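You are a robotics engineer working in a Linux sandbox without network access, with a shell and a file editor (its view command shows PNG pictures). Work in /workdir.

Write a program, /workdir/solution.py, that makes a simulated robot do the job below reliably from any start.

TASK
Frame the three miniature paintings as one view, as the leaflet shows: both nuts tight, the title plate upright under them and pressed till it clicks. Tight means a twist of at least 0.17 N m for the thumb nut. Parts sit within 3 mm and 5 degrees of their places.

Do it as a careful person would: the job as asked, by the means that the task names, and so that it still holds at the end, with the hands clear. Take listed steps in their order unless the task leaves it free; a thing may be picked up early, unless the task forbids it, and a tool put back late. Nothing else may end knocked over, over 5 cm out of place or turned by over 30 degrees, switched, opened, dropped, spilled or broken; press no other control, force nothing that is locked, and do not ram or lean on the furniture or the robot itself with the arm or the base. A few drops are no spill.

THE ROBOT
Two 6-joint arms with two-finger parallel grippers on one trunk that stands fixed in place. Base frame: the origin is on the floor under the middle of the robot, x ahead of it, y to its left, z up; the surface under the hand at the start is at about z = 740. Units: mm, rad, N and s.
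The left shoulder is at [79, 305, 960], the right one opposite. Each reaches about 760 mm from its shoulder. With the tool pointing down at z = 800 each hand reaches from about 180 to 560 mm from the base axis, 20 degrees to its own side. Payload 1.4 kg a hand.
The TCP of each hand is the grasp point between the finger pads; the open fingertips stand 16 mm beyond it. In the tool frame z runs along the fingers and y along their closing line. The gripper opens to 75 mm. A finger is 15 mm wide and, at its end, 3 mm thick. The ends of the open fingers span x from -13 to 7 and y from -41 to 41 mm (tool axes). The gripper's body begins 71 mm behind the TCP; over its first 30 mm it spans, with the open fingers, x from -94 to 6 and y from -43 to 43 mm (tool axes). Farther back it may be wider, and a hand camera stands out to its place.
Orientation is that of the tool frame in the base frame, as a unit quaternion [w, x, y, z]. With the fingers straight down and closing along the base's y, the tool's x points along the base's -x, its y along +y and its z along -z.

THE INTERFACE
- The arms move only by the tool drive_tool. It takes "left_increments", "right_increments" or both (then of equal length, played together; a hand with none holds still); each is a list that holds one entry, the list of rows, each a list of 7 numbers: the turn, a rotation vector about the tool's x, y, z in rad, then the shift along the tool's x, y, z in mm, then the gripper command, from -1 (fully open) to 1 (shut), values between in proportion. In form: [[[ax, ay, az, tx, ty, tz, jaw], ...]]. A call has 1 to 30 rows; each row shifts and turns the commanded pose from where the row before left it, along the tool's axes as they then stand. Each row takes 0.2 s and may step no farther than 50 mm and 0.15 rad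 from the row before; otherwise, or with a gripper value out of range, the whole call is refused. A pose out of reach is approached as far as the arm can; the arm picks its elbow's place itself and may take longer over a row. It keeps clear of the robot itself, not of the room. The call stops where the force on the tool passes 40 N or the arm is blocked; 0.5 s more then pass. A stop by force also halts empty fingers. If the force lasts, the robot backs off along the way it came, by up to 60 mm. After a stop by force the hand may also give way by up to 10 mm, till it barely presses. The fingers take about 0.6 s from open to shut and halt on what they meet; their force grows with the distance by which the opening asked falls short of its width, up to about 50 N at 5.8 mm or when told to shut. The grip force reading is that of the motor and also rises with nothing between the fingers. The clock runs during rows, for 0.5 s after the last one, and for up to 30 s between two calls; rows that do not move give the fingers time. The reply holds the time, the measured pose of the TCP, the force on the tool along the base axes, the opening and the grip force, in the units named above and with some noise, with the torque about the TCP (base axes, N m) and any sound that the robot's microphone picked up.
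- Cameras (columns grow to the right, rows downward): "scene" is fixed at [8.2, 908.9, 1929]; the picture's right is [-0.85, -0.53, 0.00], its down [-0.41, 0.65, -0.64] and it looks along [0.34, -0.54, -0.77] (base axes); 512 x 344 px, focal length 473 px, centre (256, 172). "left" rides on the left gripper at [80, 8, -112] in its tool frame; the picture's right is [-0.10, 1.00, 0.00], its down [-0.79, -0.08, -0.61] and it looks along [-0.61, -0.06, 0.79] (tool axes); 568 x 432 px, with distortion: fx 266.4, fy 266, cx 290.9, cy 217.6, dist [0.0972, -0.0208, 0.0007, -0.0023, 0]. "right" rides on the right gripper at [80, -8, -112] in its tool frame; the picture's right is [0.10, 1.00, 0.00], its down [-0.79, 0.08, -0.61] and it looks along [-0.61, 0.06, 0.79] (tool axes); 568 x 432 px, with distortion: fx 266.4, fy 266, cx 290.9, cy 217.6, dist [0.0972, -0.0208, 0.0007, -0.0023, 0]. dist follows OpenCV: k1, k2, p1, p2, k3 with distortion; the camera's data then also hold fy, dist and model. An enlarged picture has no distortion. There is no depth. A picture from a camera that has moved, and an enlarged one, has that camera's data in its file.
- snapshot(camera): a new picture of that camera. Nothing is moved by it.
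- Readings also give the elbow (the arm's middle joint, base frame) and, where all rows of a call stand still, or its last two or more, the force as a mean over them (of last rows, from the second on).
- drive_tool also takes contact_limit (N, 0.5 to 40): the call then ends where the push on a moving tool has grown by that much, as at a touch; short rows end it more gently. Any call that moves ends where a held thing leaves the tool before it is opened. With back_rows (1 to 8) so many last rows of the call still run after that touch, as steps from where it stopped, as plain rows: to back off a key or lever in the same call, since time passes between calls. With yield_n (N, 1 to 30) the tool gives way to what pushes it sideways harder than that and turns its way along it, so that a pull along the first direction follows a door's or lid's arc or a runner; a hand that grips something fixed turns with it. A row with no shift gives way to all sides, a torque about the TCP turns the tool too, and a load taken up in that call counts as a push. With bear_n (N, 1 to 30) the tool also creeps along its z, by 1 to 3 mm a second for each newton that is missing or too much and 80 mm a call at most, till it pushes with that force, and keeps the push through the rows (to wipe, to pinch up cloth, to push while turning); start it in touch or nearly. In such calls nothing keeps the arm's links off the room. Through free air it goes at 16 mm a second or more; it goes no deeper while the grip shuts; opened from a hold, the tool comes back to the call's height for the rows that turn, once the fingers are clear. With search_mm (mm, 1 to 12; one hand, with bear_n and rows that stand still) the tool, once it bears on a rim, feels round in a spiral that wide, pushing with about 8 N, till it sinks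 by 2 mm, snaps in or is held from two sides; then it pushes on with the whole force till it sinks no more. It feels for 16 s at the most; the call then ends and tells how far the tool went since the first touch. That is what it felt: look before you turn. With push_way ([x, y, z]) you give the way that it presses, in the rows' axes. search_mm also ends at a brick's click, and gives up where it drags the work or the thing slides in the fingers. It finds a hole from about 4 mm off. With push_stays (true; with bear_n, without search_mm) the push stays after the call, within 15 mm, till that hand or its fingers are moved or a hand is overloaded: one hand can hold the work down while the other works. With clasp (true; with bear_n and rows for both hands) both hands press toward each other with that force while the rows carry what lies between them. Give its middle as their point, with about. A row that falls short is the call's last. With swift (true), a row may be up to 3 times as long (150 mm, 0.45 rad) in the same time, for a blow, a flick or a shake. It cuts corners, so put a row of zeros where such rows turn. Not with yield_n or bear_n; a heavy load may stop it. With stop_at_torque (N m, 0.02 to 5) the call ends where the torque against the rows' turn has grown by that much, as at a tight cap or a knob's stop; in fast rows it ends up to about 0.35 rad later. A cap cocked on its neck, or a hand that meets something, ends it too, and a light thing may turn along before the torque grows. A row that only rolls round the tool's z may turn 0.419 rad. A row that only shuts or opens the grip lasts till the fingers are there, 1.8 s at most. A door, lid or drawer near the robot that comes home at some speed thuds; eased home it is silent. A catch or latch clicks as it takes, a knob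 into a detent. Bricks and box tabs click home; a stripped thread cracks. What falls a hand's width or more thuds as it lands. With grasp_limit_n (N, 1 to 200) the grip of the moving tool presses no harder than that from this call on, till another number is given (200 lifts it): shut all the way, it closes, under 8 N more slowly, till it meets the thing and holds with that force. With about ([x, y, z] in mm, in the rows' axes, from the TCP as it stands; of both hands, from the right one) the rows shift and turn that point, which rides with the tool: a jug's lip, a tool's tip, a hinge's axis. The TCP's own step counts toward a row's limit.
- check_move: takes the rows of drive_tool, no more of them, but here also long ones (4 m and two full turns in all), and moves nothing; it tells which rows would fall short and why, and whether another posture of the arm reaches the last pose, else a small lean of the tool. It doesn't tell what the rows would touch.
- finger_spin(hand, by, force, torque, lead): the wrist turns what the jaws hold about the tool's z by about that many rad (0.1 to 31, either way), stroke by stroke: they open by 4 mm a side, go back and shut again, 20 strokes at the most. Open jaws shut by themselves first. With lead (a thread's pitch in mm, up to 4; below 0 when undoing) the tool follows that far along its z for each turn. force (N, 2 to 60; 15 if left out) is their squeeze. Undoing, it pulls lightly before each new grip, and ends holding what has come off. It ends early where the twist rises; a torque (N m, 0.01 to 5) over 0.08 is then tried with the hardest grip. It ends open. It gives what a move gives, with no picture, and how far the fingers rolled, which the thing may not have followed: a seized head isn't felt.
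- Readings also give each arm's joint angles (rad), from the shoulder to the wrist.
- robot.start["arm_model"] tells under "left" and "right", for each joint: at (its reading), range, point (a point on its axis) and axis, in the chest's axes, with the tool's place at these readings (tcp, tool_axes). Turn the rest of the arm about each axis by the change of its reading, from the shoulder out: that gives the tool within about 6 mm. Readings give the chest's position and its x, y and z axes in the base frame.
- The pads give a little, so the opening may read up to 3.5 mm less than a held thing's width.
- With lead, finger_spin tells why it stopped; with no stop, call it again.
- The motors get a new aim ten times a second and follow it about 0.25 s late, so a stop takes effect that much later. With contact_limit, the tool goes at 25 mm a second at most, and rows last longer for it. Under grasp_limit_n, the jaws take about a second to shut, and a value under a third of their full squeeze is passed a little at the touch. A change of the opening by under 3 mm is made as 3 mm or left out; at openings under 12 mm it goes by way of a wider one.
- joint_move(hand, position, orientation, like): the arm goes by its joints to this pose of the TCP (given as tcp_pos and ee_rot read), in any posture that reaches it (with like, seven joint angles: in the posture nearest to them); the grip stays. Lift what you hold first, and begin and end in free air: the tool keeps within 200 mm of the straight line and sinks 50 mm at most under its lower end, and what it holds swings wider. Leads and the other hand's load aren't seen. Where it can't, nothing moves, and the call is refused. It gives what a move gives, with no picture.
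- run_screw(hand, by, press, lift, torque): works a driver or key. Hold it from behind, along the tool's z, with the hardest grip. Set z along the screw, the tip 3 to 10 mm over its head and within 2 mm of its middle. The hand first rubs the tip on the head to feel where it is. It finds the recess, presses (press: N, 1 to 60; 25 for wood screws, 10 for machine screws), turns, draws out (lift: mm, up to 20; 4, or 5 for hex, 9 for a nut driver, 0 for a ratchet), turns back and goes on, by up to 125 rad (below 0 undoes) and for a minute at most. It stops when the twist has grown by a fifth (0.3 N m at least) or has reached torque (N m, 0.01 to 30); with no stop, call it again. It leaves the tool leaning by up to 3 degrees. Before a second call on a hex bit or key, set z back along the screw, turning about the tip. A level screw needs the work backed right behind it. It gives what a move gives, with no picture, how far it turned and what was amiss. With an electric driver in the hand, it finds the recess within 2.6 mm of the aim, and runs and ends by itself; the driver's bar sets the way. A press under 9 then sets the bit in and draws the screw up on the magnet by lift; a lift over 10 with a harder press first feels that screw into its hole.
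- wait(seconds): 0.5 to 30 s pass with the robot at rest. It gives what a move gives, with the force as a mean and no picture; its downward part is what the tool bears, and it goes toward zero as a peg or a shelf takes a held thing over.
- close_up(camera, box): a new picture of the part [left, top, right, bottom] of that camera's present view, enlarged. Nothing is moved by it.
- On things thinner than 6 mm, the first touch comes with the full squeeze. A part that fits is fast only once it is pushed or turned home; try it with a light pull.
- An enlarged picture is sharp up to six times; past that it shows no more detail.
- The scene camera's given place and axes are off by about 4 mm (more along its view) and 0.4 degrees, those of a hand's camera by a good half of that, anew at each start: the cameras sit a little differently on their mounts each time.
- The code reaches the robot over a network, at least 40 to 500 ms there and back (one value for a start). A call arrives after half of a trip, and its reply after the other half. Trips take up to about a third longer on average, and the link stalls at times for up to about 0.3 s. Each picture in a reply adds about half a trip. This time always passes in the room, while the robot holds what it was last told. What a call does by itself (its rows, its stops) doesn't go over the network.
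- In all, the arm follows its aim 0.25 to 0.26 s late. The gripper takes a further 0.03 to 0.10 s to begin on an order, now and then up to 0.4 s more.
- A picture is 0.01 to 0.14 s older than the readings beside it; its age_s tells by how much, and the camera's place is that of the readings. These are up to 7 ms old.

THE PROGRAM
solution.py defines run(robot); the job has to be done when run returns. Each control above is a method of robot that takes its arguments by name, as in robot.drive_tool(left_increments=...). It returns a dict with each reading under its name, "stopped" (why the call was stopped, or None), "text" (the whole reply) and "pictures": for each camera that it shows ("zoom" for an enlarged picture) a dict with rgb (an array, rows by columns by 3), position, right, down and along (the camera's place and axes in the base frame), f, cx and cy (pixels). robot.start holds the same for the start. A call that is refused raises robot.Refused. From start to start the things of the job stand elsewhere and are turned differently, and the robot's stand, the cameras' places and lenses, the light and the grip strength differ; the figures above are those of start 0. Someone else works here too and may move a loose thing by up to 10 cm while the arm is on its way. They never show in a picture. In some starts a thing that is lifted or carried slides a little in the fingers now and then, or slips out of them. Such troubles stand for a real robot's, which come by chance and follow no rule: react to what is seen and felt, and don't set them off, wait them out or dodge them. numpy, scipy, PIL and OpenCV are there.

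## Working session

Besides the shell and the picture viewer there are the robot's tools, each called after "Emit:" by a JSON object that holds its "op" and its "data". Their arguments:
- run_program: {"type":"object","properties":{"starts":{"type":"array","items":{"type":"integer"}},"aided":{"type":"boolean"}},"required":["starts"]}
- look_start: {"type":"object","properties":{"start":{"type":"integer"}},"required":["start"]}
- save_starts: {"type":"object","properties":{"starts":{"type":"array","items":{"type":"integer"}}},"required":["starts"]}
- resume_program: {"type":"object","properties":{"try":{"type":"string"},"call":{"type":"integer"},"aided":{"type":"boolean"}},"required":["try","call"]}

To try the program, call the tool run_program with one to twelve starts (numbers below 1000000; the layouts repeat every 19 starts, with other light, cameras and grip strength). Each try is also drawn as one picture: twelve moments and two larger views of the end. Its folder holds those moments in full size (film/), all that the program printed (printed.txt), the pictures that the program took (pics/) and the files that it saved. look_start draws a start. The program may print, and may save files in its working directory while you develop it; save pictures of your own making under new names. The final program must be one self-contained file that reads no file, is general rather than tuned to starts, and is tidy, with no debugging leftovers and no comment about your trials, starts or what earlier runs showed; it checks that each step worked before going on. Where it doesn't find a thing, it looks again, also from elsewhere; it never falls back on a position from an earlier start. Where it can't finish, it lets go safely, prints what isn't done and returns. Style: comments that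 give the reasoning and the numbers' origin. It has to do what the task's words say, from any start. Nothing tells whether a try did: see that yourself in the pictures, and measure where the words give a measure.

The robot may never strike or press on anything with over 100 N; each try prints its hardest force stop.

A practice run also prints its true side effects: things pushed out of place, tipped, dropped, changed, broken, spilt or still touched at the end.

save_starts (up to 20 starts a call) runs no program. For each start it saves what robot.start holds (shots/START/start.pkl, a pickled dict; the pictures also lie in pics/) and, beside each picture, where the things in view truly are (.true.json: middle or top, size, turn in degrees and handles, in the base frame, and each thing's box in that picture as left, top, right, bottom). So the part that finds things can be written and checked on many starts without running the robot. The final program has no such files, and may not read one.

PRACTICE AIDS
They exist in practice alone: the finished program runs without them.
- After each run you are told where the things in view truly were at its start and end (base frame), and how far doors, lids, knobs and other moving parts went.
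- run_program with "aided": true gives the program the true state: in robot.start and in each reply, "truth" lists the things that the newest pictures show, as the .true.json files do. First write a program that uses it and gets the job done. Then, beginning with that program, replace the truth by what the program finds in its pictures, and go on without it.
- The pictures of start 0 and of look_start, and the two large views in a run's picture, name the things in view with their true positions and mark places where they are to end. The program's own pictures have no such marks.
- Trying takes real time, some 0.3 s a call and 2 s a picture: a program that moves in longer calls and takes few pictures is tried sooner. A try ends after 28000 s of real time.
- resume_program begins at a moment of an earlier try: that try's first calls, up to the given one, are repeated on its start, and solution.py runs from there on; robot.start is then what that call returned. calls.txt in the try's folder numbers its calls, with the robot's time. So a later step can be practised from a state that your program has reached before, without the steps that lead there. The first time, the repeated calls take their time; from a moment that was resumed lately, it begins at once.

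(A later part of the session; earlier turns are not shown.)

```bash
cd /workdir; cat runs/004*/printed.txt; ls runs/004*/pics
```

```text
/workdir/runs/004_start2 ['.link', 'solution.py', 'printed.txt', 'pics'] True 3.13.15 (main, Aug  5 2026, 12:25:43) [GCC 15.3.0] 2 ['Refused', 'start']
1.04 1.6 None [380.2, -434.5, 958.7] [-0.57 -0.23 -0.11] [-6.8, 3.3, -2.6] [-0.349, 0.449, 0.0, 1.358, 1.328, 1.58, -0.349] []
time: 1.6
left_tcp_pos: [352.7, 174.2, 961.8]
left_ee_rot: [-0.003, 0.001, 1.0, 0.0]
left_force: [-0.7, 0.4, 0.0]
left_moment: [0.01, 0.02, -0.02]
left_opening: 75.1
left_gripper_force: 0.1
left_joint angles: [0.356, 0.342, 0.0, 1.497, 1.307, 1.569, 0.354]
left_elbow: [162.0, 261.9, 1209.0]
right_tcp_pos: [380.2, -434.5, 958.7]
right_ee_rot: [0.002, 0.001, 1.0, -0.005]
right_force: [-6.8, 3.3, -2.6]
right_moment: [0.03, -0.05, 0.0]
right_opening: 75.1
right_gripper_force: 0.2
right_joint angles: [-0.349, 0.449, 0.0, 1.358, 1.328, 1.58, -0.349]
right_elbow: [186.2, -345.9, 1197.9]
right joints allow a turn about the tool's z of: [2.443, -1.745]
chest position: [-0.0, -0.1, 959.8]
chest axes: [[1.0, 0.0, 0.0], [0.0, 1.0, 0.0], [0.0, 0.0, 1.0]]
dict_keys(['stopped', 'text', 'time', 'left_tcp_pos', 'left_ee_rot', 'left_force', 'left_moment', 'left_opening', 'left_gripper_force', 'left_joint angles', 'left_elbow', 'right_tcp_pos', 'right_ee_rot', 'right_force', 'right_moment', 'right_opening', 'right_gripper_force', 'right_joint angles', 'right_elbow', "right joints allow a turn about the tool's z of", 'chest position', 'chest axes', 'pictures'])
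0.57 2.7 None [380.4, -434.3, 958.8] [-0.69 -0.34 -0.11] [-1.7, 0.7, -0.6] [-0.349, 0.447, 0.0, 1.36, 1.326, 1.58, -0.347] []
0.57 3.7 None [380.5, -434.3, 958.8] [-0.69 -0.34 -0.11] [-1.7, 0.6, -0.1] [-0.349, 0.447, 0.0, 1.36, 1.326, 1.58, -0.347] []
0.62 4.8 None [380.5, -434.3, 958.8] [-0.69 -0.34 -0.11] [-2.3, 0.8, -1.5] [-0.349, 0.447, 0.0, 1.358, 1.326, 1.58, -0.347] []
0.55 5.7 None [381.2, -433.6, 959.5] [-0.69 -0.34 -0.11] [-2.6, 0.8, -0.2] [-0.347, 0.447, 0.0, 1.356, 1.328, 1.58, -0.347] []
1.11 6.5 None [381.2, -432.9, 959.2] [-0.69 -0.34 -0.11] [-0.9, -0.2, 0.5] [-0.346, 0.447, 0.0, 1.356, 1.328, 1.58, -0.344] []
0.57 7.4 None [381.6, -431.7, 959.5] [-0.69 -0.34 -0.11] [3.6, -2.2, 1.9] [-0.342, 0.447, 0.0, 1.356, 1.328, 1.58, -0.34] []
0.53 8.2 None [381.1, -431.3, 958.3] [-0.57 -0.23 -0.23] [-2.5, 1.3, -0.1] [-0.342, 0.447, 0.0, 1.361, 1.328, 1.58, -0.339] []
0.50 9.1 None [381.4, -429.3, 958.5] [-0.57 -0.11 -0.11] [0.4, -0.4, 0.5] [-0.337, 0.447, 0.0, 1.361, 1.328, 1.58, -0.335] []
0.54 9.9 None [381.0, -429.2, 958.1] [-0.57 -0.11 -0.11] [2.5, -0.5, 0.5] [-0.337, 0.447, 0.0, 1.363, 1.328, 1.58, -0.335] []
0.53 10.8 None [380.9, -429.3, 958.0] [-0.57  0.   -0.11] [-0.1, -0.9, -0.4] [-0.337, 0.447, 0.0, 1.363, 1.328, 1.58, -0.335] []
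0.95 11.7 None [380.8, -430.2, 957.8] [-0.57  0.   -0.23] [-0.8, -0.5, 0.5] [-0.339, 0.447, 0.0, 1.363, 1.328, 1.58, -0.337] []
0.66 12.5 None [380.8, -430.1, 957.8] [-0.57  0.   -0.23] [-1.8, 1.2, -1.2] [-0.339, 0.447, 0.0, 1.363, 1.328, 1.58, -0.335] []
0.62 13.4 None [381.2, -430.9, 958.5] [-0.57 -0.11 -0.23] [-2.0, -0.2, -0.4] [-0.34, 0.449, 0.0, 1.361, 1.328, 1.58, -0.339] []
0.63 14.2 None [381.0, -432.3, 958.6] [-0.57 -0.23 -0.23] [-0.7, 0.3, 0.2] [-0.344, 0.449, 0.0, 1.358, 1.328, 1.58, -0.342] []
0.63 15.1 None [381.1, -432.3, 958.6] [-0.57 -0.23 -0.23] [-0.8, 0.0, -1.1] [-0.344, 0.449, 0.0, 1.358, 1.328, 1.58, -0.34] []
1.10 16.8 None [381.1, -432.3, 958.6] [-0.57 -0.23 -0.23] [-1.7, 0.5, 0.2] [-0.344, 0.449, 0.0, 1.358, 1.328, 1.58, -0.34] []
time: 16.8
left_tcp_pos: [352.7, 174.1, 961.8]
left_ee_rot: [-0.003, 0.001, 1.0, 0.0]
left_force: [1.1, -0.6, 0.6]
left_mean force: [-0.09, -0.16, 0.04]
left_moment: [0.0, 0.02, 0.04]
left_opening: 75.1
left_gripper_force: 0.0
left_joint angles: [0.356, 0.342, 0.0, 1.497, 1.307, 1.569, 0.354]
left_elbow: [162.0, 261.9, 1209.0]
right_tcp_pos: [381.1, -432.3, 958.6]
right_ee_rot: [0.002, 0.002, 1.0, -0.005]
right_force: [-1.7, 0.5, 0.2]
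right_mean force: [-1.01, 0.82, -0.46]
right_moment: [0.01, 0.02, -0.01]
right_opening: 75.1
right_gripper_force: 0.0
right_joint angles: [-0.344, 0.449, 0.0, 1.358, 1.328, 1.58, -0.34]
right_elbow: [187.0, -345.1, 1198.0]
chest position: [-0.0, -0.1, 959.8]
chest axes: [[1.0, 0.0, 0.0], [0.0, 1.0, 0.0], [0.0, 0.0, 1.0]]
1.4961698055267334 taken dict_keys(['stopped', 'text', 'taken', 'pictures'])
0.9340550899505615 3.11 times; it has an f, cx and cy of its own dict_keys(['stopped', 'text', '3.11 times; it has an f, cx and cy of its own', 'pictures']) {'position': array([ 300.6, -439.6, 1070.4]), 'right': array([-0.1 ,  1.  , -0.01]), 'down': array([0.79, 0.08, 0.61]), 'along': array([ 0.61,  0.05, -0.79]), 'f': 829.8, 'cx': 285.9, 'cy': 209.7, 'age_s': 0.016, 'rgb': (434, 568, 3)}
0.3999216556549072 right hand would fall short: row 18, 19, 20, 21, 22, 23, 24, 25, 26 (row 18: the arm can't take that pose from this posture; short by 4.0 mm and 0.0 rad; no clear posture reaches the last pose from here; it does with the tool turned by [0.0, -0.524, 0.0] rad about the base axes) dict_keys(['stopped', 'text', 'right hand would fall short', 'pictures'])
1.17 18.7 None [441.3, -146.1, 851.9] [ 0.23 -0.69  0.34] [3.1, 1.3, 0.4] [0.347, 0.768, 0.0, 1.271, 1.089, 1.571, 0.342] []
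time: 18.7
left_tcp_pos: [352.8, 174.6, 961.9]
left_ee_rot: [-0.002, 0.001, 1.0, 0.0]
left_force: [2.3, -0.6, 1.2]
left_moment: [-0.04, 0.0, 0.01]
left_opening: 75.1
left_gripper_force: 0.1
left_joint angles: [0.356, 0.342, 0.0, 1.497, 1.307, 1.569, 0.354]
left_elbow: [162.0, 261.9, 1209.0]
right_tcp_pos: [441.3, -146.1, 851.9]
right_ee_rot: [0.006, -0.003, 1.0, 0.002]
right_force: [3.1, 1.3, 0.4]
right_moment: [0.1, 0.02, 0.05]
right_opening: 75.1
right_gripper_force: 0.0
right_joint angles: [0.347, 0.768, 0.0, 1.271, 1.089, 1.571, 0.342]
right_elbow: [251.0, -230.8, 1149.9]
chest position: [-0.0, -0.1, 959.8]
chest axes: [[1.0, 0.0001, 0.0], [-0.0001, 1.0, 0.0], [0.0, 0.0, 1.0]]
0.78 19.8 None [440.4, -147.6, 851.5] [ 0.11 -0.34  0.23] [-2.2, 0.0, -0.6] [0.346, 0.77, 0.0, 1.271, 1.094, 1.571, 0.342] []
0.92 21.0 None [440.3, -148.4, 851.1] [ 0.11 -0.34  0.23] [0.7, 0.5, 0.0] [0.344, 0.77, 0.0, 1.272, 1.094, 1.571, 0.34] []
time: 21.0
left_tcp_pos: [352.7, 174.1, 961.8]
left_ee_rot: [-0.003, 0.001, 1.0, 0.0]
left_force: [0.3, 0.5, -0.6]
left_mean force: [0.01, 0.21, -0.15]
left_moment: [0.02, 0.01, 0.0]
left_opening: 75.1
left_gripper_force: 0.1
left_joint angles: [0.356, 0.342, 0.0, 1.497, 1.307, 1.569, 0.354]
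left_elbow: [162.0, 261.9, 1209.0]
right_tcp_pos: [440.3, -148.4, 851.1]
right_ee_rot: [0.003, -0.002, 1.0, 0.001]
right_force: [0.7, 0.5, 0.0]
right_mean force: [2.09, 0.91, 0.13]
right_moment: [0.06, 0.0, 0.01]
right_opening: 0.0
right_gripper_force: 42.7
right_joint angles: [0.344, 0.77, 0.0, 1.272, 1.094, 1.571, 0.34]
right_elbow: [252.1, -231.0, 1148.9]
right joints allow a turn about the tool's z of: [1.745, -2.443]
chest position: [-0.0, -0.1, 959.8]
chest axes: [[1.0, 0.0, 0.0], [0.0, 1.0, 0.0], [0.0, 0.0, 1.0]]
000_left.json
000_left.png
000_right.json
000_right.png
000_scene.json
000_scene.png
021_right.json
021_right.png
022_zoom.json
022_zoom.png
027_zoom.json
027_zoom.png
```

```bash
cd /workdir; cat > mont.py <<'E'
#!/usr/bin/env python3
"""mont.py out cols [scale] files... : contact sheet"""
import sys,cv2,numpy as np,os
def mont(out,cols,files,scale=1.0,label=True):
    ims=[cv2.imread(f) if isinstance(f,str) else f for f in files]
    if scale!=1: ims=[cv2.resize(i,None,fx=scale,fy=scale,interpolation=cv2.INTER_AREA if scale<1 else cv2.INTER_CUBIC) for i in ims]
    h=max(i.shape[0] for i in ims); w=max(i.shape[1] for i in ims)
    rows=(len(ims)+cols-1)//cols
    M=np.zeros((rows*h,cols*w,3),np.uint8)
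    for k,i in enumerate(ims):
        y,x=k//cols*h,k%cols*w
        M[y:y+i.shape[0],x:x+i.shape[1]]=i
        if label and isinstance(files[k],str): cv2.putText(M,os.path.basename(files[k])[:-4],(x+3,y+14),0,0.45,(255,0,255),1)
    cv2.imwrite(out,M)
if __name__=='__main__':
    a=sys.argv[1:]
    try: sc=float(a[2]); fs=a[3:]
    except ValueError: sc=1; fs=a[2:]
    mont(a[0],int(a[1]),fs,sc)
E
chmod +x mont.py; ./mont.py v/a.png 3 runs/004*/pics/02*.png
```

```text
(no output)
```

View /workdir/v/a.png

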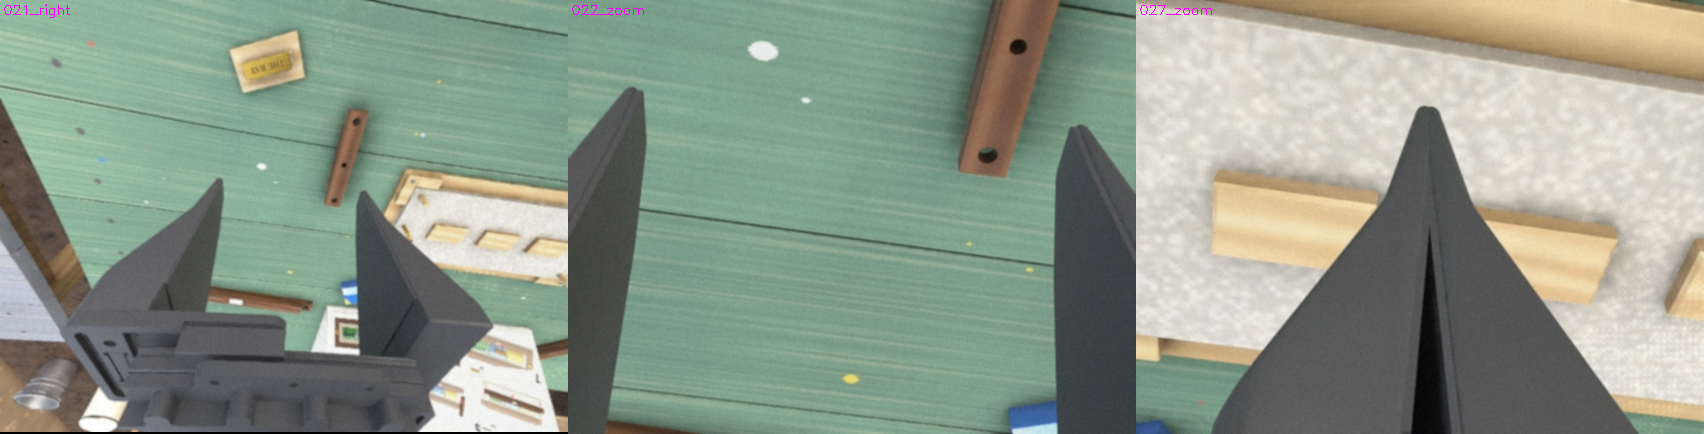

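```bash
mkdir -p /workdir/dev; cd /workdir; cat > dev/base.py <<'E'
import numpy as np, pickle, time, cv2
from scipy.spatial.transform import Rotation as Rot
np.set_printoptions(precision=2,suppress=True,linewidth=170)
def quatR(q): return Rot.from_quat([q[1],q[2],q[3],q[0]]).as_matrix()
def Rquat(R):
    q=Rot.from_matrix(R).as_quat(); return [float(q[3]),float(q[0]),float(q[1]),float(q[2])]
def rot(v): return Rot.from_rotvec(v).as_matrix()
def rotvec(R): return Rot.from_matrix(R).as_rotvec()
def Rx(a): return rot([a,0,0])
def Ry(a): return rot([0,a,0])
def Rz(a): return rot([0,0,a])
def pose(R,p):
    T=np.eye(4);T[:3,:3]=R;T[:3,3]=p;return T
inv=np.linalg.inv
DOWN=np.diag([-1.,1,-1])
D=np.pi/180
BASE={'left':np.array([60,300,960.]),'right':np.array([60,-300,960.])}
FORE=np.hypot(245,60);FA=np.arctan2(60,245)
def ik(hand,T):
    R,p=T[:3,:3],T[:3,3]
    c=p-44*R[:,0]-166.3*R[:,2]-BASE[hand]
    a=np.arctan2(c[1],c[0]); Rl=Rz(-a)@R; z=Rl[:,2]
    yaw=np.arcsin(np.clip(z[1],-1,1)); pitch=np.arctan2(z[0],-z[2])
    r=np.hypot(c[0],c[1])-20-74*np.sin(pitch); h=c[2]+74*np.cos(pitch)
    d=np.hypot(r,h)
    M=(Ry(-pitch)@Rx(yaw)).T@Rl@DOWN
    roll=np.arctan2(M[1,0],M[0,0])
    dd=min(d,264+FORE-1e-6)
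    al=np.arccos(np.clip((264**2+dd*dd-FORE**2)/(2*264*dd),-1,1)); be=np.arccos(np.clip((264**2+FORE**2-dd*dd)/(2*264*FORE),-1,1))
    q1=np.pi/2-np.arctan2(h,r)-al; q3=np.pi-be+FA
    q4=-pitch-q1-q3+np.pi
    s=1 if hand=='right' else -1
    return np.array([s*a,q1,0,q3,q4,np.pi/2-s*yaw,-s*roll]),d
def fk(hand,q):
    s=1 if hand=='right' else -1
    T=pose(Rz(s*q[0]),BASE[hand])@pose(Ry(q[1]),[20,0,0])@pose(Ry(q[3]-np.pi/2),[0,0,264])@pose(Ry(q[4]-np.pi/2),[245,0,60])@pose(Rx(-s*(q[5]-np.pi/2)),[0,0,-74])@pose(Rz(-s*q[6]),[0,0,0])@pose(DOWN,[-44,0,-166.3])
    return T
CAM={'left':([80,8,-112],[-0.10,1,0],[-0.79,-0.08,-0.61],[-0.61,-0.06,0.79]),'right':([80,-8,-112],[0.10,1,0],[-0.79,0.08,-0.61],[-0.61,0.06,0.79])}
def cam_pose(p):
    R=np.array([p['right'],p['down'],p['along']],float).T
    u,_,v=np.linalg.svd(R); return pose(u@v,p['position'])
def project(p,X,T=None):
    T=cam_pose(p) if T is None else T
    c=(np.asarray(X,float)-T[:3,3])@T[:3,:3]
    x,y=c[...,0]/c[...,2],c[...,1]/c[...,2]
    if 'dist' in p:
        k1,k2,p1,p2,k3=p['dist'];r=x*x+y*y;g=1+r*(k1+r*(k2+r*k3))
        x,y=x*g+2*p1*x*y+p2*(r+2*x*x),y*g+p1*(r+2*y*y)+2*p2*x*y
    return np.stack([p['cx']+p['f']*x,p['cy']+p.get('fy',p['f'])*y],-1)
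class Dev:
    def __init__(s,robot):
        s.r=robot; s.last=robot.start; s.log=[]; s.truth=robot.start.get('truth')
        s.cmd={h:s.meas(h) for h in BASE}; s.jaw={h:-1 if robot.start[h+'_opening']>70 else 1 for h in BASE}
        s.pics=dict(robot.start['pictures'])
    def meas(s,h): return pose(quatR(s.last[h+'_ee_rot']),s.last[h+'_tcp_pos'])
    def call(s,name,**k):
        r=getattr(s.r,name)(**k)
        if 'time' in r: s.last=r
        if r.get('truth'): s.truth=r['truth']
        s.log.append((name,k,{a:b for a,b in r.items() if a!='text' or r['stopped'] or name!='drive_tool'},{a:b for a,b in s.last.items() if a not in('pictures','text')}))
        return r
    def save(s): pickle.dump((s.r.start,s.log),open('log.pkl','wb'))
    def rows(s,h,T,step=30,turn=0.12,jaw=None,hold=0):
        A=s.cmd[h]; jaw=s.jaw[h] if jaw is None else jaw
        w=rotvec(A[:3,:3].T@T[:3,:3]); d=T[:3,3]-A[:3,3]
        n=int(max(1,np.ceil(np.linalg.norm(d)/step),np.ceil(np.linalg.norm(w)/turn)))
        rows=[];P=A
        for i in range(1,n+1):
            Q=pose(A[:3,:3]@rot(w*i/n),A[:3,3]+d*i/n); M=inv(P)@Q
            rows.append([float(x) for x in (*rotvec(M[:3,:3]),*M[:3,3],jaw)]);P=Q
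        s.jaw[h]=jaw
        return rows+[[0,0,0,0,0,0,jaw]]*hold
    def go(s,h,T,step=30,turn=0.12,jaw=None,hold=1,**k):
        rows=s.rows(h,T,step,turn,jaw,hold)
        for i in range(0,len(rows),30):
            r=s.call('drive_tool',**{h+'_increments':[rows[i:i+30]]},**k)
            if r['stopped']:
                print('STOP',r['stopped']); s.cmd[h]=s.meas(h); return r
        s.cmd[h]=T.copy(); return r
    def grip(s,h,jaw,**k):
        s.jaw[h]=jaw
        return s.call('drive_tool',**{h+'_increments':[[[0,0,0,0,0,0,jaw]]]},**k)
    def jm(s,h,T):
        r=s.call('joint_move',hand=h,position=[float(x) for x in T[:3,3]],orientation=Rquat(T[:3,:3]))
        s.cmd[h]=T.copy(); return r
    def snap(s,c):
        p=s.call('snapshot',camera=c)['pictures'][c]; s.pics[c]=p; return p
    def zoom(s,c,u,v,z):
        H,W=s.pics[c]['rgb'].shape[:2]; w,h=W/z/2,H/z/2
        u=np.clip(u,w,W-w);v=np.clip(v,h,H-h)
        return s.call('close_up',camera=c,box=[float(u-w),float(v-h),float(u+w),float(v+h)])['pictures']['zoom']
    def show(s,h,tag=''):
        r=s.last; M=s.meas(h)
        print(tag,'t',r['time'],'pos',M[:3,3],'err',M[:3,3]-s.cmd[h][:3,3],'rerr',rotvec(M[:3,:3]@s.cmd[h][:3,:3].T)/D,'F',r[h+'_force'],r.get(h+'_mean force',''),'M',r[h+'_moment'],'open',r[h+'_opening'],r[h+'_gripper_force'],r['stopped'] or '')
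def tool(p,yaw=0,lean=(0,0)):
    "yaw about base z from the plain pose; lean = direction the fingers point to, rad"
    return pose(rot([lean[1],-lean[0],0])@Rz(yaw)@DOWN,p)
E
cat > /tmp/t.py <<'E'
import sys; sys.path.insert(0,'/workdir/dev')
from base import *
for s in [0,1,7]:
  st=pickle.load(open(f'/workdir/shots/{s}/start.pkl','rb'))
  for h in BASE:
    T=pose(quatR(st[h+'_ee_rot']),st[h+'_tcp_pos']); print(ik(h,T),st[h+'_joint angles'],fk(h,st['arm_model'][h]['at'])[:3,3]-T[:3,3])
    print(inv(T)@cam_pose(st['pictures'][h]))
for i in range(5):
  for h in BASE:
    q=np.array([.3,.8,0,1.2,1,1.5,.2])+np.random.randn(7)*.3;q[2]=0
    print(ik(h,fk(h,q))[0]-q)
E
python3 /tmp/t.py
```

```text
(array([-0.24,  0.23,  0.  ,  1.65,  1.27,  1.58, -0.24]), np.float64(393.82749658716165)) [-0.237, 0.227, 0.0, 1.646, 1.267, 1.58, -0.241] [ 0.04 -0.09 -0.06]
[[  -0.1    -0.79   -0.61   79.86]
 [   1.     -0.08   -0.06    7.88]
 [  -0.     -0.61    0.79 -112.58]
 [   0.      0.      0.      1.  ]]
(array([-0.24,  0.12,  0.  ,  1.8 ,  1.23,  1.59, -0.24]), np.float64(367.6629187662101)) [-0.237, 0.115, 0.0, 1.798, 1.229, 1.585, -0.236] [ 0.13 -0.04  0.06]
[[   0.1    -0.79   -0.61   80.73]
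 [   1.      0.08    0.06   -8.33]
 [  -0.     -0.61    0.79 -111.97]
 [   0.      0.      0.      1.  ]]
(array([-0.57,  0.09,  0.  ,  1.65,  1.4 ,  1.57, -0.57]), np.float64(393.46768064379205)) [-0.565, 0.089, 0.0, 1.648, 1.398, 1.574, -0.565] [0.06 0.05 0.1 ]
[[  -0.1    -0.79   -0.61   79.65]
 [   1.     -0.08   -0.06    8.07]
 [  -0.     -0.61    0.79 -112.37]
 [   0.      0.      0.      1.  ]]
(array([0.35, 0.34, 0.  , 1.5 , 1.3 , 1.57, 0.36]), np.float64(417.5031913073189)) [0.354, 0.342, 0.0, 1.499, 1.302, 1.566, 0.354] [ 0.04 -0.07  0.03]
[[   0.1    -0.79   -0.61   80.23]
 [   0.99    0.08    0.06   -8.61]
 [  -0.     -0.61    0.79 -111.81]
 [   0.      0.      0.      1.  ]]
(array([0.59, 0.36, 0.  , 1.47, 1.32, 1.57, 0.59]), np.float64(421.92933445705154)) [0.592, 0.365, 0.0, 1.468, 1.323, 1.567, 0.59] [-0.01  0.05  0.03]
[[  -0.1    -0.79   -0.61   79.21]
 [   1.     -0.08   -0.06    7.87]
 [  -0.     -0.61    0.79 -112.56]
 [   0.      0.      0.      1.  ]]
(array([0.28, 0.38, 0.  , 1.45, 1.31, 1.57, 0.28]), np.float64(424.94518882837434)) [0.281, 0.379, 0.0, 1.447, 1.314, 1.566, 0.281] [-0.07  0.05  0.14]
[[   0.1    -0.79   -0.61   79.39]
 [   1.      0.08    0.06   -7.09]
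 [  -0.     -0.61    0.79 -112.24]
 [   0.      0.      0.      1.  ]]
[ 0. -0.  0.  0.  0.  0.  0.]
[-0. -0.  0.  0. -0.  0.  0.]
[ 0. -0.  0.  0.  0.  0.  0.]
[ 0.  0.  0. -0.  0.  0. -0.]
[ 0. -0.  0.  0.  0.  0.  0.]
[ 0. -0.  0.  0. -0.  0.  0.]
[ 0. -0.  0. -0.  0.  0.  0.]
[-0. -0.  0.  0.  0.  0. -0.]
[-0.  0.  0.  0. -0.  0. -0.]
[ 0. -0.  0.  0. -0.  0.  0.]
```

```bash
cd /workdir; cat > solution.py <<'E'
import sys; sys.path.insert(0,'/workdir/dev')
from base import *
def look(d,h,X,dist,yaw,lean=(0,0),zs=(3,),px=(290,110)):
    T=tool([0,0,0],yaw*D,np.array(lean)*D)
    C=inv(d.meas(h))@cam_pose(d.snap0[h]) if False else d.mount[h]
    ray=np.array([(px[0]-290.9)/266.4,(px[1]-217.6)/266,1]); ray/=np.linalg.norm(ray)
    T[:3,3]=np.array(X)-(T@C@np.append(ray*dist,1))[:3]
    q,r=ik(h,T); print(h,X,T[:3,3],q,r)
    if r>514 or abs(q[6])>2.05 or T[2,3]<800: print('skip'); return
    up=d.cmd[h].copy(); up[2,3]=max(up[2,3],T[2,3],850); d.go(h,up,hold=0) if up[2,3]>d.cmd[h][2,3]+1 else 0
    d.go(h,T,hold=2); d.show(h)
    p=d.snap(h)
    for z in zs: d.zoom(h,*project(p,X),z)
def run(robot):
    d=Dev(robot)
    d.mount={h:inv(d.meas(h))@cam_pose(d.pics[h]) for h in BASE}
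    try:
        h='right'
        look(d,h,[355,-464,757],190,0,zs=(3,))
        look(d,h,[355,-464,757],200,90,zs=(3,),px=(290,215))
        look(d,h,[446,-357,755],200,90,zs=(1.5,))
        look(d,h,[530,-240,770],200,0,zs=(2,4),px=(290,190))
        look(d,h,[530,-240,770],200,90,zs=(2,4),px=(290,190))
        look(d,h,[476,-240,760],190,0,zs=(5,),px=(290,210))
        look(d,h,[530,-100,760],300,0,zs=(),px=(290,140))
        look(d,h,[530,-100,760],200,0,zs=(2,),px=(290,160))
        look(d,h,[700,-247,756],230,0,lean=(25,0),zs=(3,),px=(290,150))
        p=d.snap(h)
        d.go(h,tool([400,-150,950],0,(0.5,0)))
        p=d.snap(h)
        for X in ([830,-83,870],[790,-220,790],[790,-83,790],[790,50,790]): d.zoom(h,*project(p,X),5 if X[2]<800 else 1.7)
        d.go(h,tool([300,-400,950]))
        h='left'
        look(d,h,[576,322,754],200,0,zs=(5,),px=(290,200))
        look(d,h,[481,230,756],190,0,zs=(2.5,))
        look(d,h,[320,52,756],190,0,zs=(2.5,))
    finally: d.save()
E
```

```text
(no output)
```

Emit:
{"op": "run_program", "data": {"starts": [2], "aided": true}}

```text
start 2: the program ran to its end; ended at 38 s after 36 calls; force stops 0; side effects: none; picture: runs/005_start2/film.png
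truly, at the start (base frame, mm): miniature painting middle [481.0, 230.0, 748.0], turned 11.0 degrees; miniature painting middle [700.0, -247.0, 748.0], turned 114.0 degrees; miniature painting middle [320.0, 52.0, 748.0], turned -130.0 degrees; marked long frame rail middle [762.0, -480.0, 750.0], turned -93.0 degrees; long frame rail middle [734.0, 266.0, 750.0], turned -42.0 degrees; short frame rail middle [560.0, 195.0, 750.0], turned -100.0 degrees; short frame rail middle [446.0, -357.0, 750.0], turned 2.0 degrees; thumb nut middle [583.0, 369.0, 747.0], turned -173.0 degrees; thumb nut middle [576.0, 322.0, 747.0], turned 32.0 degrees; title plate middle [355.0, -464.0, 755.0], turned -67.0 degrees; plate rest middle [355.0, -464.0, 748.0], turned -67.0 degrees; backing board middle [530.0, -100.0, 767.0], turned -90.0 degrees
truly, at the end (base frame, mm): miniature painting middle [481.0, 230.0, 748.0], turned 11.0 degrees; miniature painting middle [700.0, -247.0, 748.0], turned 114.0 degrees; miniature painting middle [320.0, 52.0, 748.0], turned -130.0 degrees; marked long frame rail middle [762.0, -480.0, 750.0], turned -93.0 degrees; long frame rail middle [734.0, 266.0, 750.0], turned -42.0 degrees; short frame rail middle [560.0, 195.0, 750.0], turned -100.0 degrees; short frame rail middle [446.0, -357.0, 750.0], turned 2.0 degrees; thumb nut middle [583.0, 369.0, 747.0], turned -173.0 degrees; thumb nut middle [576.0, 322.0, 747.0], turned 32.0 degrees; title plate middle [355.0, -464.0, 755.0], turned -67.0 degrees; plate rest middle [355.0, -464.0, 748.0], turned -67.0 degrees; backing board middle [530.0, -100.0, 767.0], turned -90.0 degrees
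right [355, -464, 757] [ 383.98 -459.5   827.96] [-0.41  0.62  0.    1.63  0.89  1.57 -0.41] 396.1421741859297
 t 2.2 pos [ 382.1 -459.6  828.8] err [-1.88 -0.1   0.84] rerr [ 0.11  0.23 -0.11] F [-3.2, 1.4, 0.6] [-4.19, 1.44, 0.0] M [0.0, 0.03, 0.02] open 75.1 0.0 
right [355, -464, 757] [ 357.25 -504.1   804.45] [-0.49  0.46  0.    2.    0.68  1.57 -2.06] 328.73240445705017
skip
right [446, -357, 755] [ 441.73 -330.71  835.59] [ 0.03  0.54  0.    1.73  0.88  1.57 -1.54] 380.0578890171991
 t 7.4 pos [ 440.2 -332.1  833.6] err [-1.53 -1.39 -1.99] rerr [ 0.08  0.24 -0.16] F [-0.3, -1.0, -0.5] [-1.43, -0.43, 0.01] M [-0.07, -0.03, -0.03] open 75.1 0.1 
right [530, -240, 770] [ 505.26 -240.73  828.04] [0.12 1.   0.   0.94 1.2  1.57 0.12] 485.0880753641578
 t 12.6 pos [ 506.9 -241.5  828.9] err [ 1.64 -0.77  0.86] rerr [ 0.   -0.11  0.  ] F [-0.1, -0.4, 0.2] [-7.76, -1.14, -0.14] M [0.02, -0.02, 0.02] open 75.1 0.0 
right [530, -240, 770] [ 530.73 -264.74  828.04] [ 0.17  0.92  0.    1.09  1.13  1.57 -1.4 ] 470.0123940754183
 t 18.2 pos [ 529.8 -264.4  825. ] err [-0.93  0.34 -3.04] rerr [-0.24  0.41 -0.16] F [6.3, 0.5, 0.9] [1.12, 0.28, -0.62] M [-0.02, 0.06, -0.01] open 75.1 0.1 
right [476, -240, 760] [ 444.77 -241.41  801.61] [0.14 0.77 0.   1.48 0.89 1.57 0.14] 420.799726901748
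 t 23.6 pos [ 444.4 -241.1  798.1] err [-0.37  0.31 -3.51] rerr [0.   0.34 0.23] F [1.6, -0.6, -1.4] [4.69, 1.15, -0.89] M [0.02, 0.0, -0.03] open 75.1 0.0 
right [530, -100, 760] [ 500.91 -100.82  927.27] [0.39 1.18 0.   0.24 1.72 1.57 0.39] 545.2760793209131
skip
right [530, -100, 760] [524.44 -98.84 828.57] [0.38 1.37 0.   0.24 1.53 1.57 0.38] 537.9176130594309
skip
right [700, -247, 756] [ 648.17 -246.28  841.11] [0.1  1.34 0.   0.24 1.12 1.61 0.09] 522.5888343521243
skip
left [576, 322, 754] [544.57 325.42 807.56] [-0.05  1.4   0.    0.24  1.5   1.57 -0.05] 516.7063690370935
skip
left [481, 230, 756] [509.49 227.49 826.68] [0.15 1.04 0.   0.87 1.23 1.57 0.15] 490.5901975642464
 t 32.9 pos [509.9 226.5 828.7] err [ 0.41 -0.99  2.02] rerr [ 0.   -0.11  0.  ] F [-3.9, 0.3, 0.1] [-7.35, 0.91, -0.43] M [0.02, 0.02, 0.02] open 75.1 0.1 
left [320, 52, 756] [348.49  49.49 826.68] [0.65 0.67 0.   1.54 0.93 1.57 0.65] 410.4791752797452
 t 37.2 pos [348.8  50.3 824.5] err [ 0.31  0.81 -2.18] rerr [-0.34  0.34 -0.23] F [1.0, -1.5, -0.7] [3.22, -2.23, -0.79] M [-0.05, 0.06, -0.03] open 75.1 0.1
```

```bash
cd /workdir; ls runs/005*/pics/*.png | tr '\n' ' '; ./mont.py v/a.png 3 $(ls runs/005*/pics/*zoom.png | head -9);  ./mont.py v/b.png 3 $(ls runs/005*/pics/*zoom.png | tail -n +10)
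```

```text
runs/005_start2/pics/000_left.png runs/005_start2/pics/000_right.png runs/005_start2/pics/000_scene.png runs/005_start2/pics/002_right.png runs/005_start2/pics/003_zoom.png runs/005_start2/pics/007_right.png runs/005_start2/pics/008_zoom.png runs/005_start2/pics/012_right.png runs/005_start2/pics/013_zoom.png runs/005_start2/pics/014_zoom.png runs/005_start2/pics/018_right.png runs/005_start2/pics/019_zoom.png runs/005_start2/pics/020_zoom.png runs/005_start2/pics/024_right.png runs/005_start2/pics/025_zoom.png runs/005_start2/pics/026_right.png runs/005_start2/pics/028_right.png runs/005_start2/pics/029_zoom.png runs/005_start2/pics/030_zoom.png runs/005_start2/pics/031_zoom.png runs/005_start2/pics/032_zoom.png runs/005_start2/pics/036_left.png runs/005_start2/pics/037_zoom.png runs/005_start2/pics/041_left.png runs/005_start2/pics/042_zoom.png 
```

View /workdir/v/a.png

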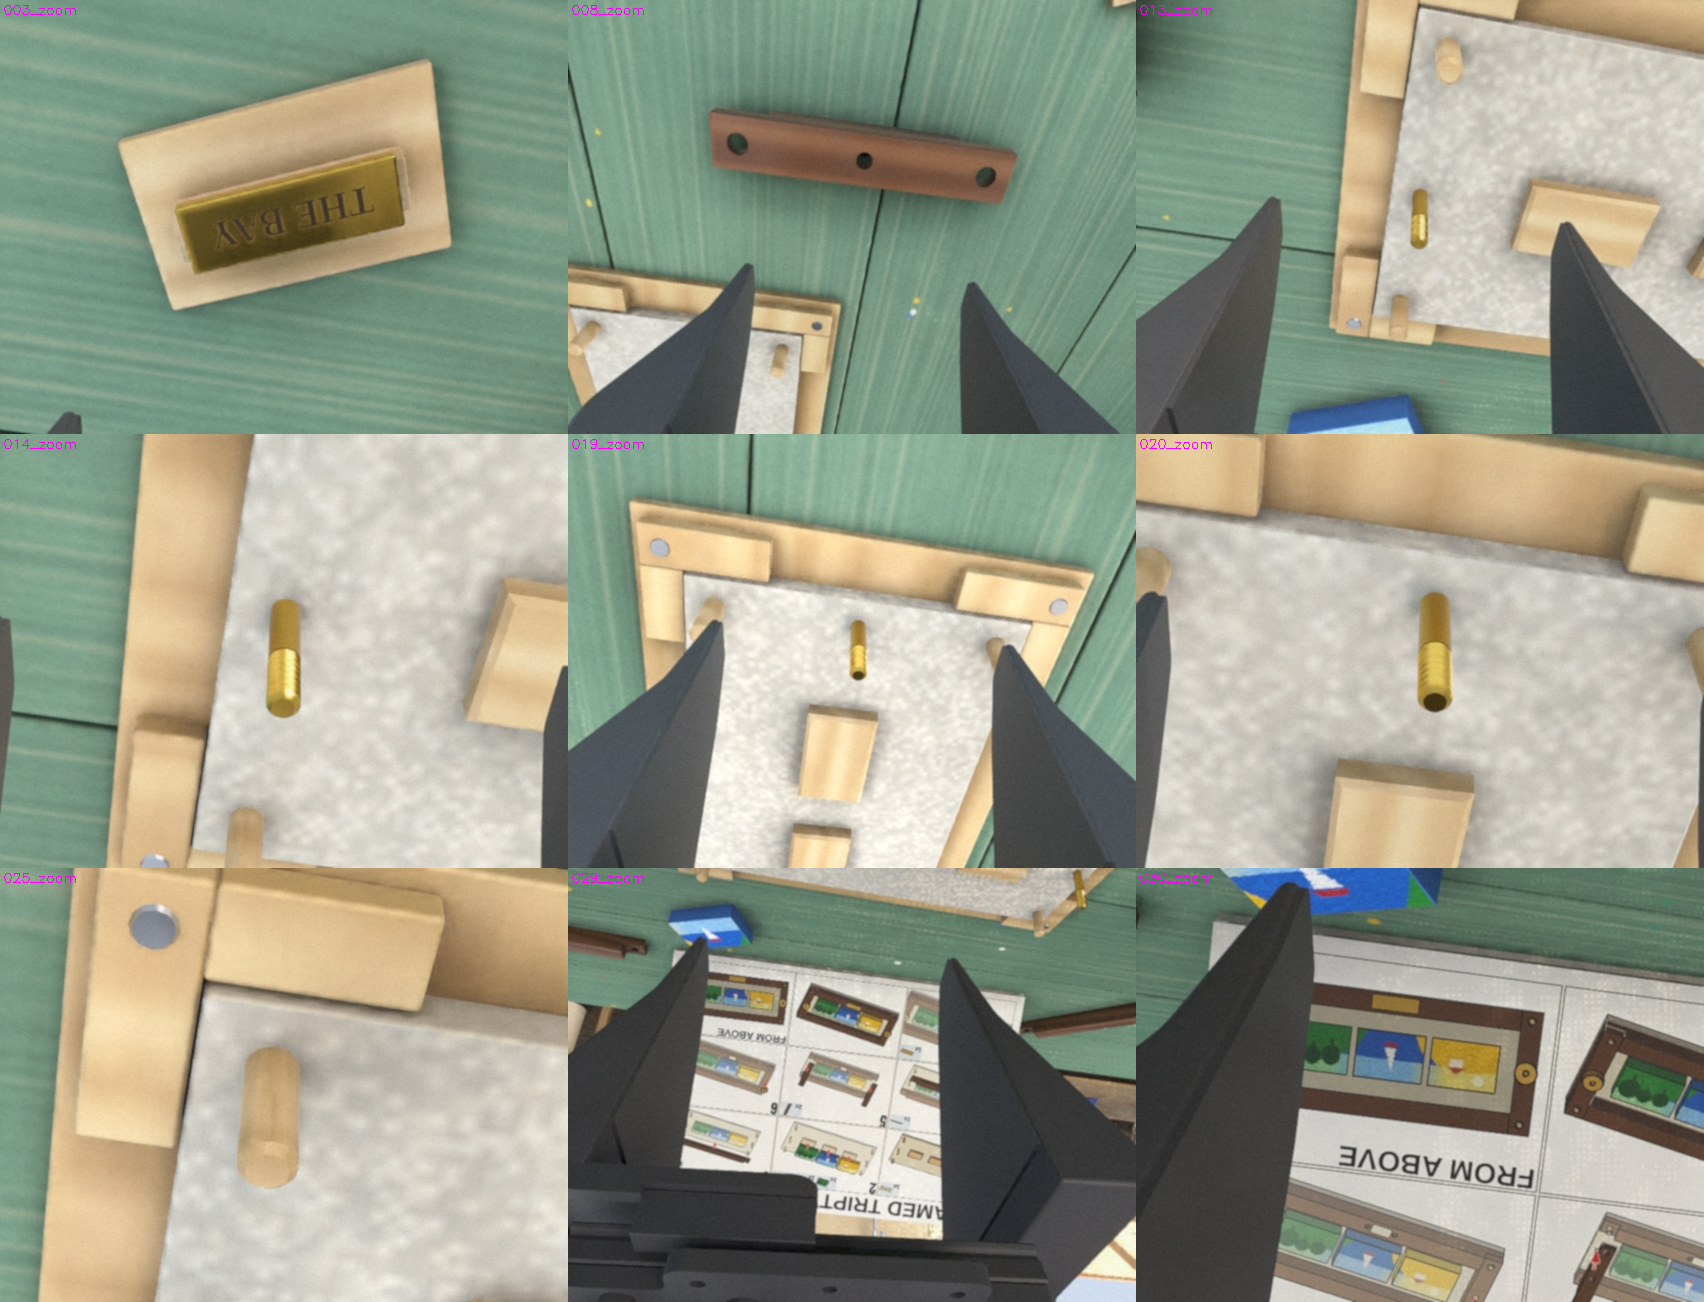

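View /workdir/v/b.png

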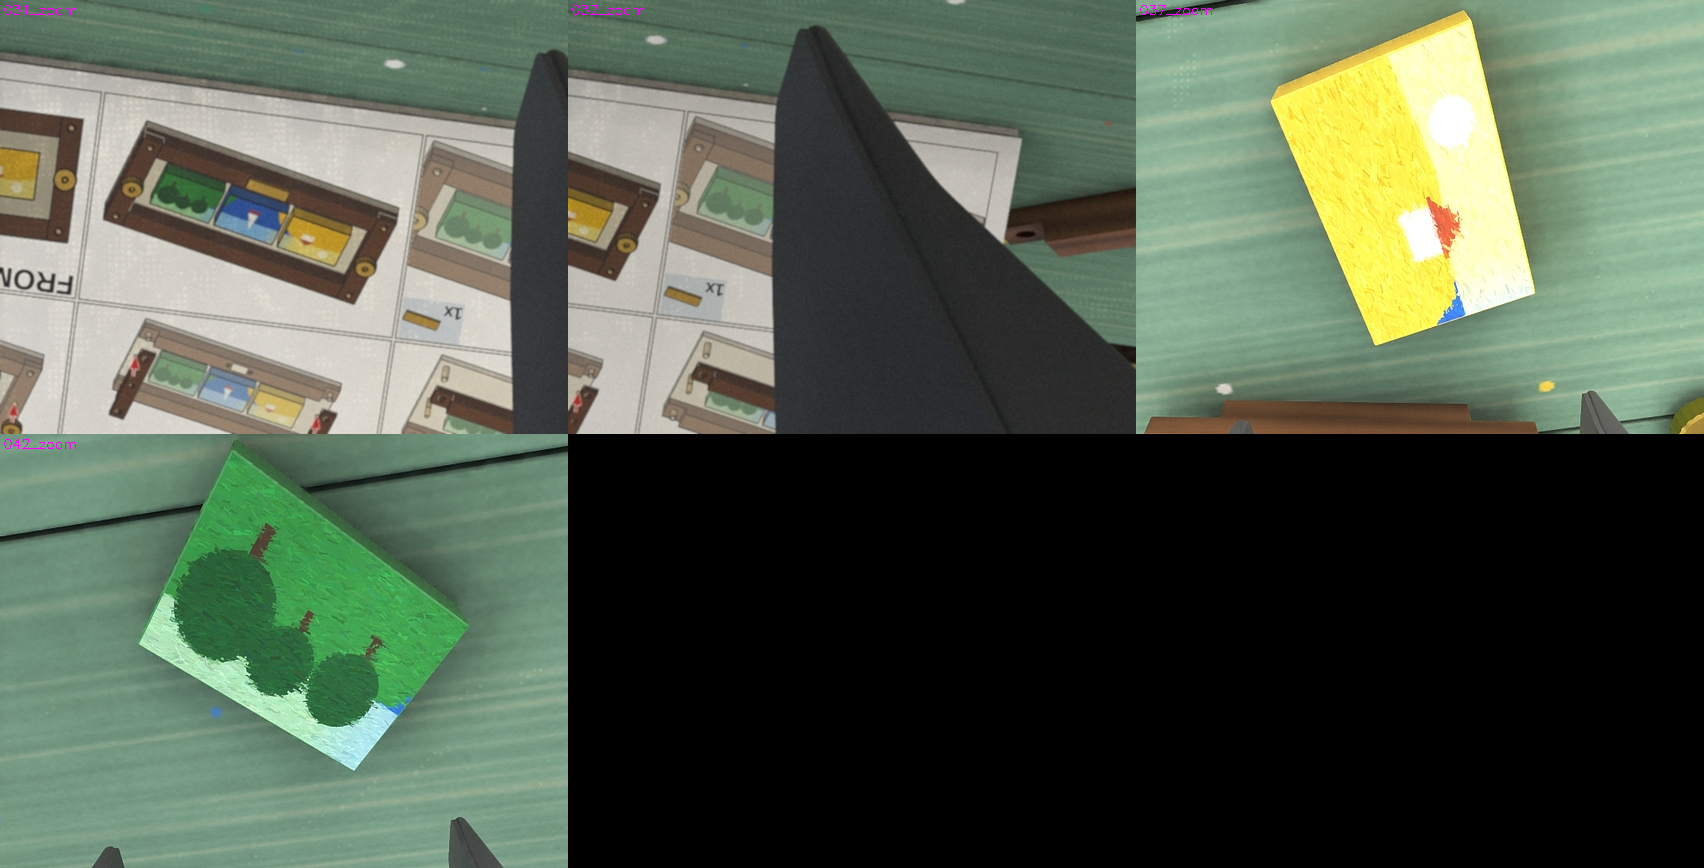

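```bash
cd /workdir; cat > dev/util.py <<'E'
import json,cv2,numpy as np,glob
from base import *
def load(f):
    p=json.load(open(f[:-4]+'.json')); p['rgb']=cv2.imread(f)[...,::-1].copy(); return p
def ortho(p,F,xr,yr,z,res,T=None):
    xs=np.arange(xr[0],xr[1],res); ys=np.arange(yr[1],yr[0],-res)
    X,Y=np.meshgrid(xs,ys); P=np.stack([X,Y,0*X+z],-1)@F[:3,:3].T+F[:3,3]
    uv=project(p,P,T).astype(np.float32)-0.5
    return cv2.remap(p['rgb'],uv[...,0],uv[...,1],cv2.INTER_CUBIC)
def grid(im,xr,yr,res,step=10,lab=20):
    im=np.ascontiguousarray(im[...,::-1]); o=im.copy()
    for x in range(int(np.ceil(xr[0]/step))*step,int(xr[1]),step):
        u=int(round((x-xr[0])/res)); cv2.line(o,(u,0),(u,9999),(255,0,255),1)
        if x%lab==0: cv2.putText(im,str(x),(u+1,10),0,.35,(255,255,255),1);cv2.putText(o,str(x),(u+1,10),0,.35,(255,255,255),1)
    for y in range(int(np.ceil(yr[0]/step))*step,int(yr[1]),step):
        v=int(round((yr[1]-y)/res)); cv2.line(o,(0,v),(9999,v),(255,0,255),1)
        if y%lab==0: cv2.putText(im,str(y),(1,v-1),0,.35,(255,255,255),1);cv2.putText(o,str(y),(1,v-1),0,.35,(255,255,255),1)
    return cv2.addWeighted(im,.75,o,.25,0)
E
cat > /tmp/t.py <<'E'
import sys; sys.path.insert(0,'/workdir/dev')
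from util import *
p=load('runs/003_start2/pics/008_zoom.png')
F=pose(Rz(-90*D),[530,-100,740])
a=grid(ortho(p,F,(-190,190),(-100,100),12,.25),(-190,190),(-100,100),.25)
p=load('runs/003_start2/pics/009_zoom.png')
F=pose(Rz(-93*D),[762,-480,740])
b=grid(ortho(p,F,(-190,190),(-30,30),20,.25),(-190,190),(-30,30),.25)
cv2.imwrite('v/a.png',np.vstack([a,b]))
E
python3 /tmp/t.py
```

```text
(no output)
```

View /workdir/v/a.png

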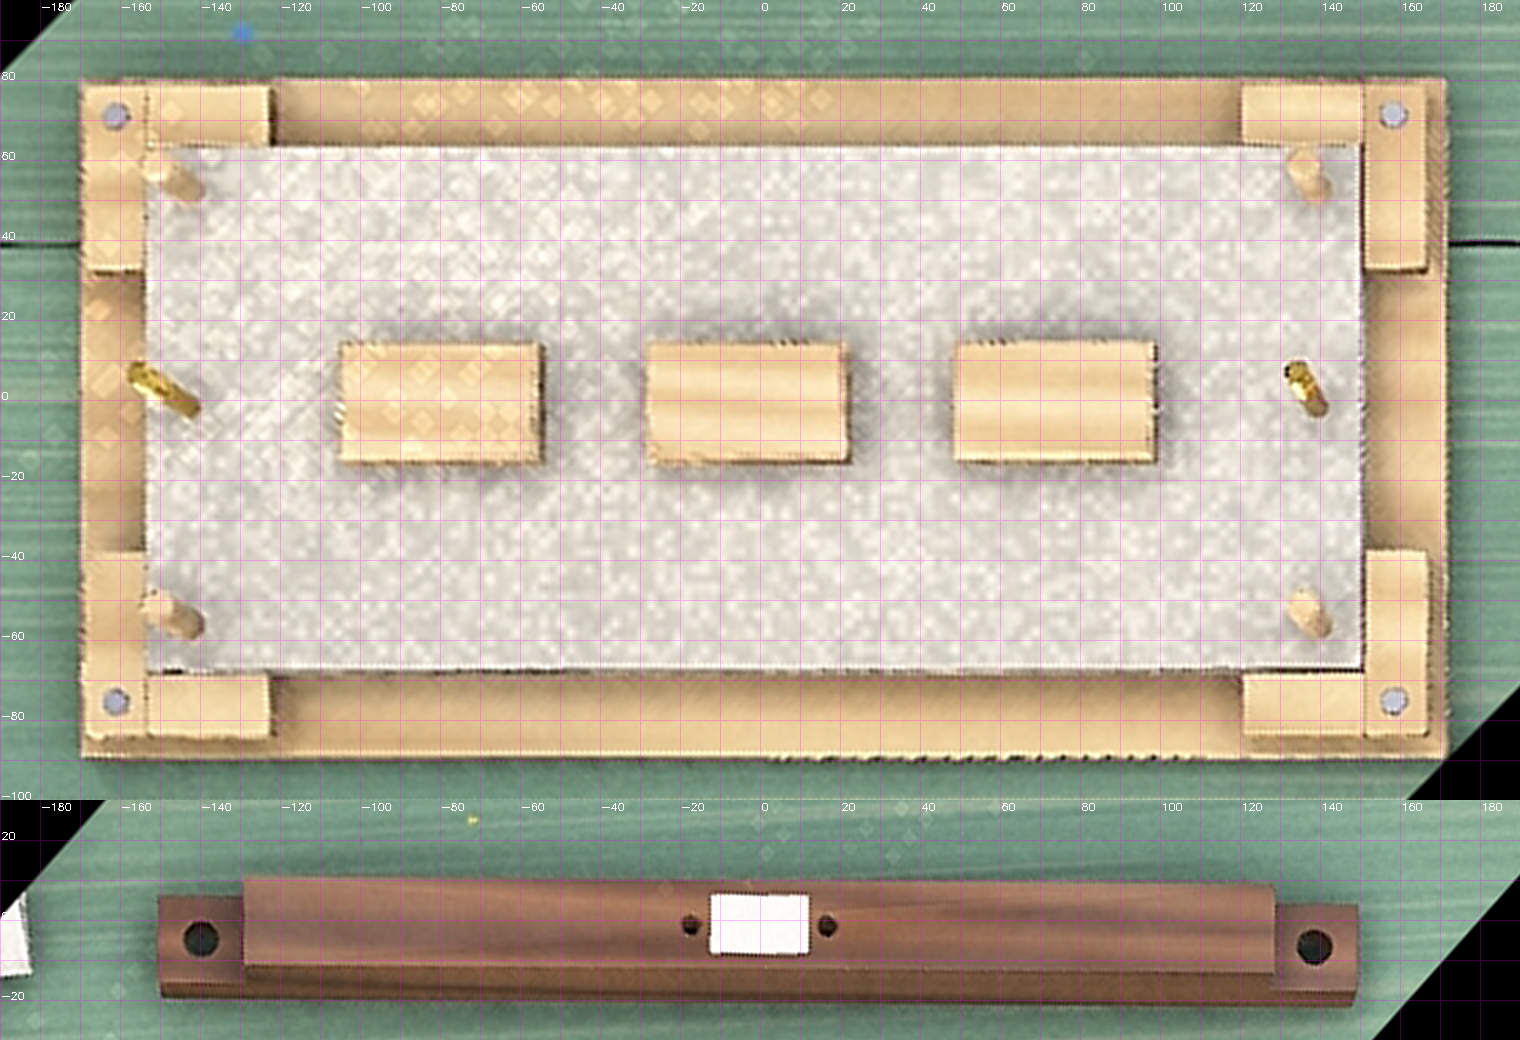

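```bash
cd /workdir; cat > solution.py <<'E'
import sys; sys.path.insert(0,'/workdir/dev')
from base import *
def run(robot):
    d=Dev(robot); rng=np.random.default_rng(1)
    d.mount={h:inv(d.meas(h))@cam_pose(d.pics[h]) for h in BASE}
    park={h:fk(h,np.array([-0.9,0.0,0,1.9,1.24,1.57,-0.5])) for h in BASE}
    try:
        for h in BASE: d.jm(h,park[h])
        p=d.snap('scene')
        B=[t for t in d.truth if t['name']=='backing board'][0]['centre']; print(B)
        for X in ([B[0],B[1],750],): d.zoom('scene',*project(p,X),3)
        for h in BASE:
            n=0
            while n<14:
                X=np.array([B[0]+rng.uniform(-30,30),B[1]+rng.uniform(-140,140),752])
                yaw=rng.uniform(-130,130); lean=rng.uniform(-35,35,2)
                T=tool([0,0,0],yaw*D,lean*D); C=d.mount[h]
                ray=np.array([0,(rng.uniform(90,170)-217.6)/266,1]); ray/=np.linalg.norm(ray)
                T[:3,3]=X-(T@C@np.append(ray*rng.uniform(190,330),1))[:3]
                q,r=ik(h,T)
                if r>510 or abs(q[6])>2.0 or abs(q[4])>1.5 or T[2,3]<830 or (T@C)[2,3]<860 or (T@C)[0,3]>B[0]+130 or T[0,3]>B[0]+100 or np.hypot(*lean)>38: continue
                n+=1
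                try: d.jm(h,T)
                except robot.Refused as e: print(e); continue
                d.go(h,T,hold=1); 
                p=d.snap(h)
                if n%3==0: d.zoom(h,*project(p,X),2)
            d.jm(h,park[h])
            for j in (-1,-0.4,0.2,1):
                d.grip(h,j); d.snap(h)
                if j in(-1,1): d.zoom(h,290,215,1.7 if j<0 else 4)
            d.grip(h,-1)
    finally: d.save()
E
```

```text
(no output)
```

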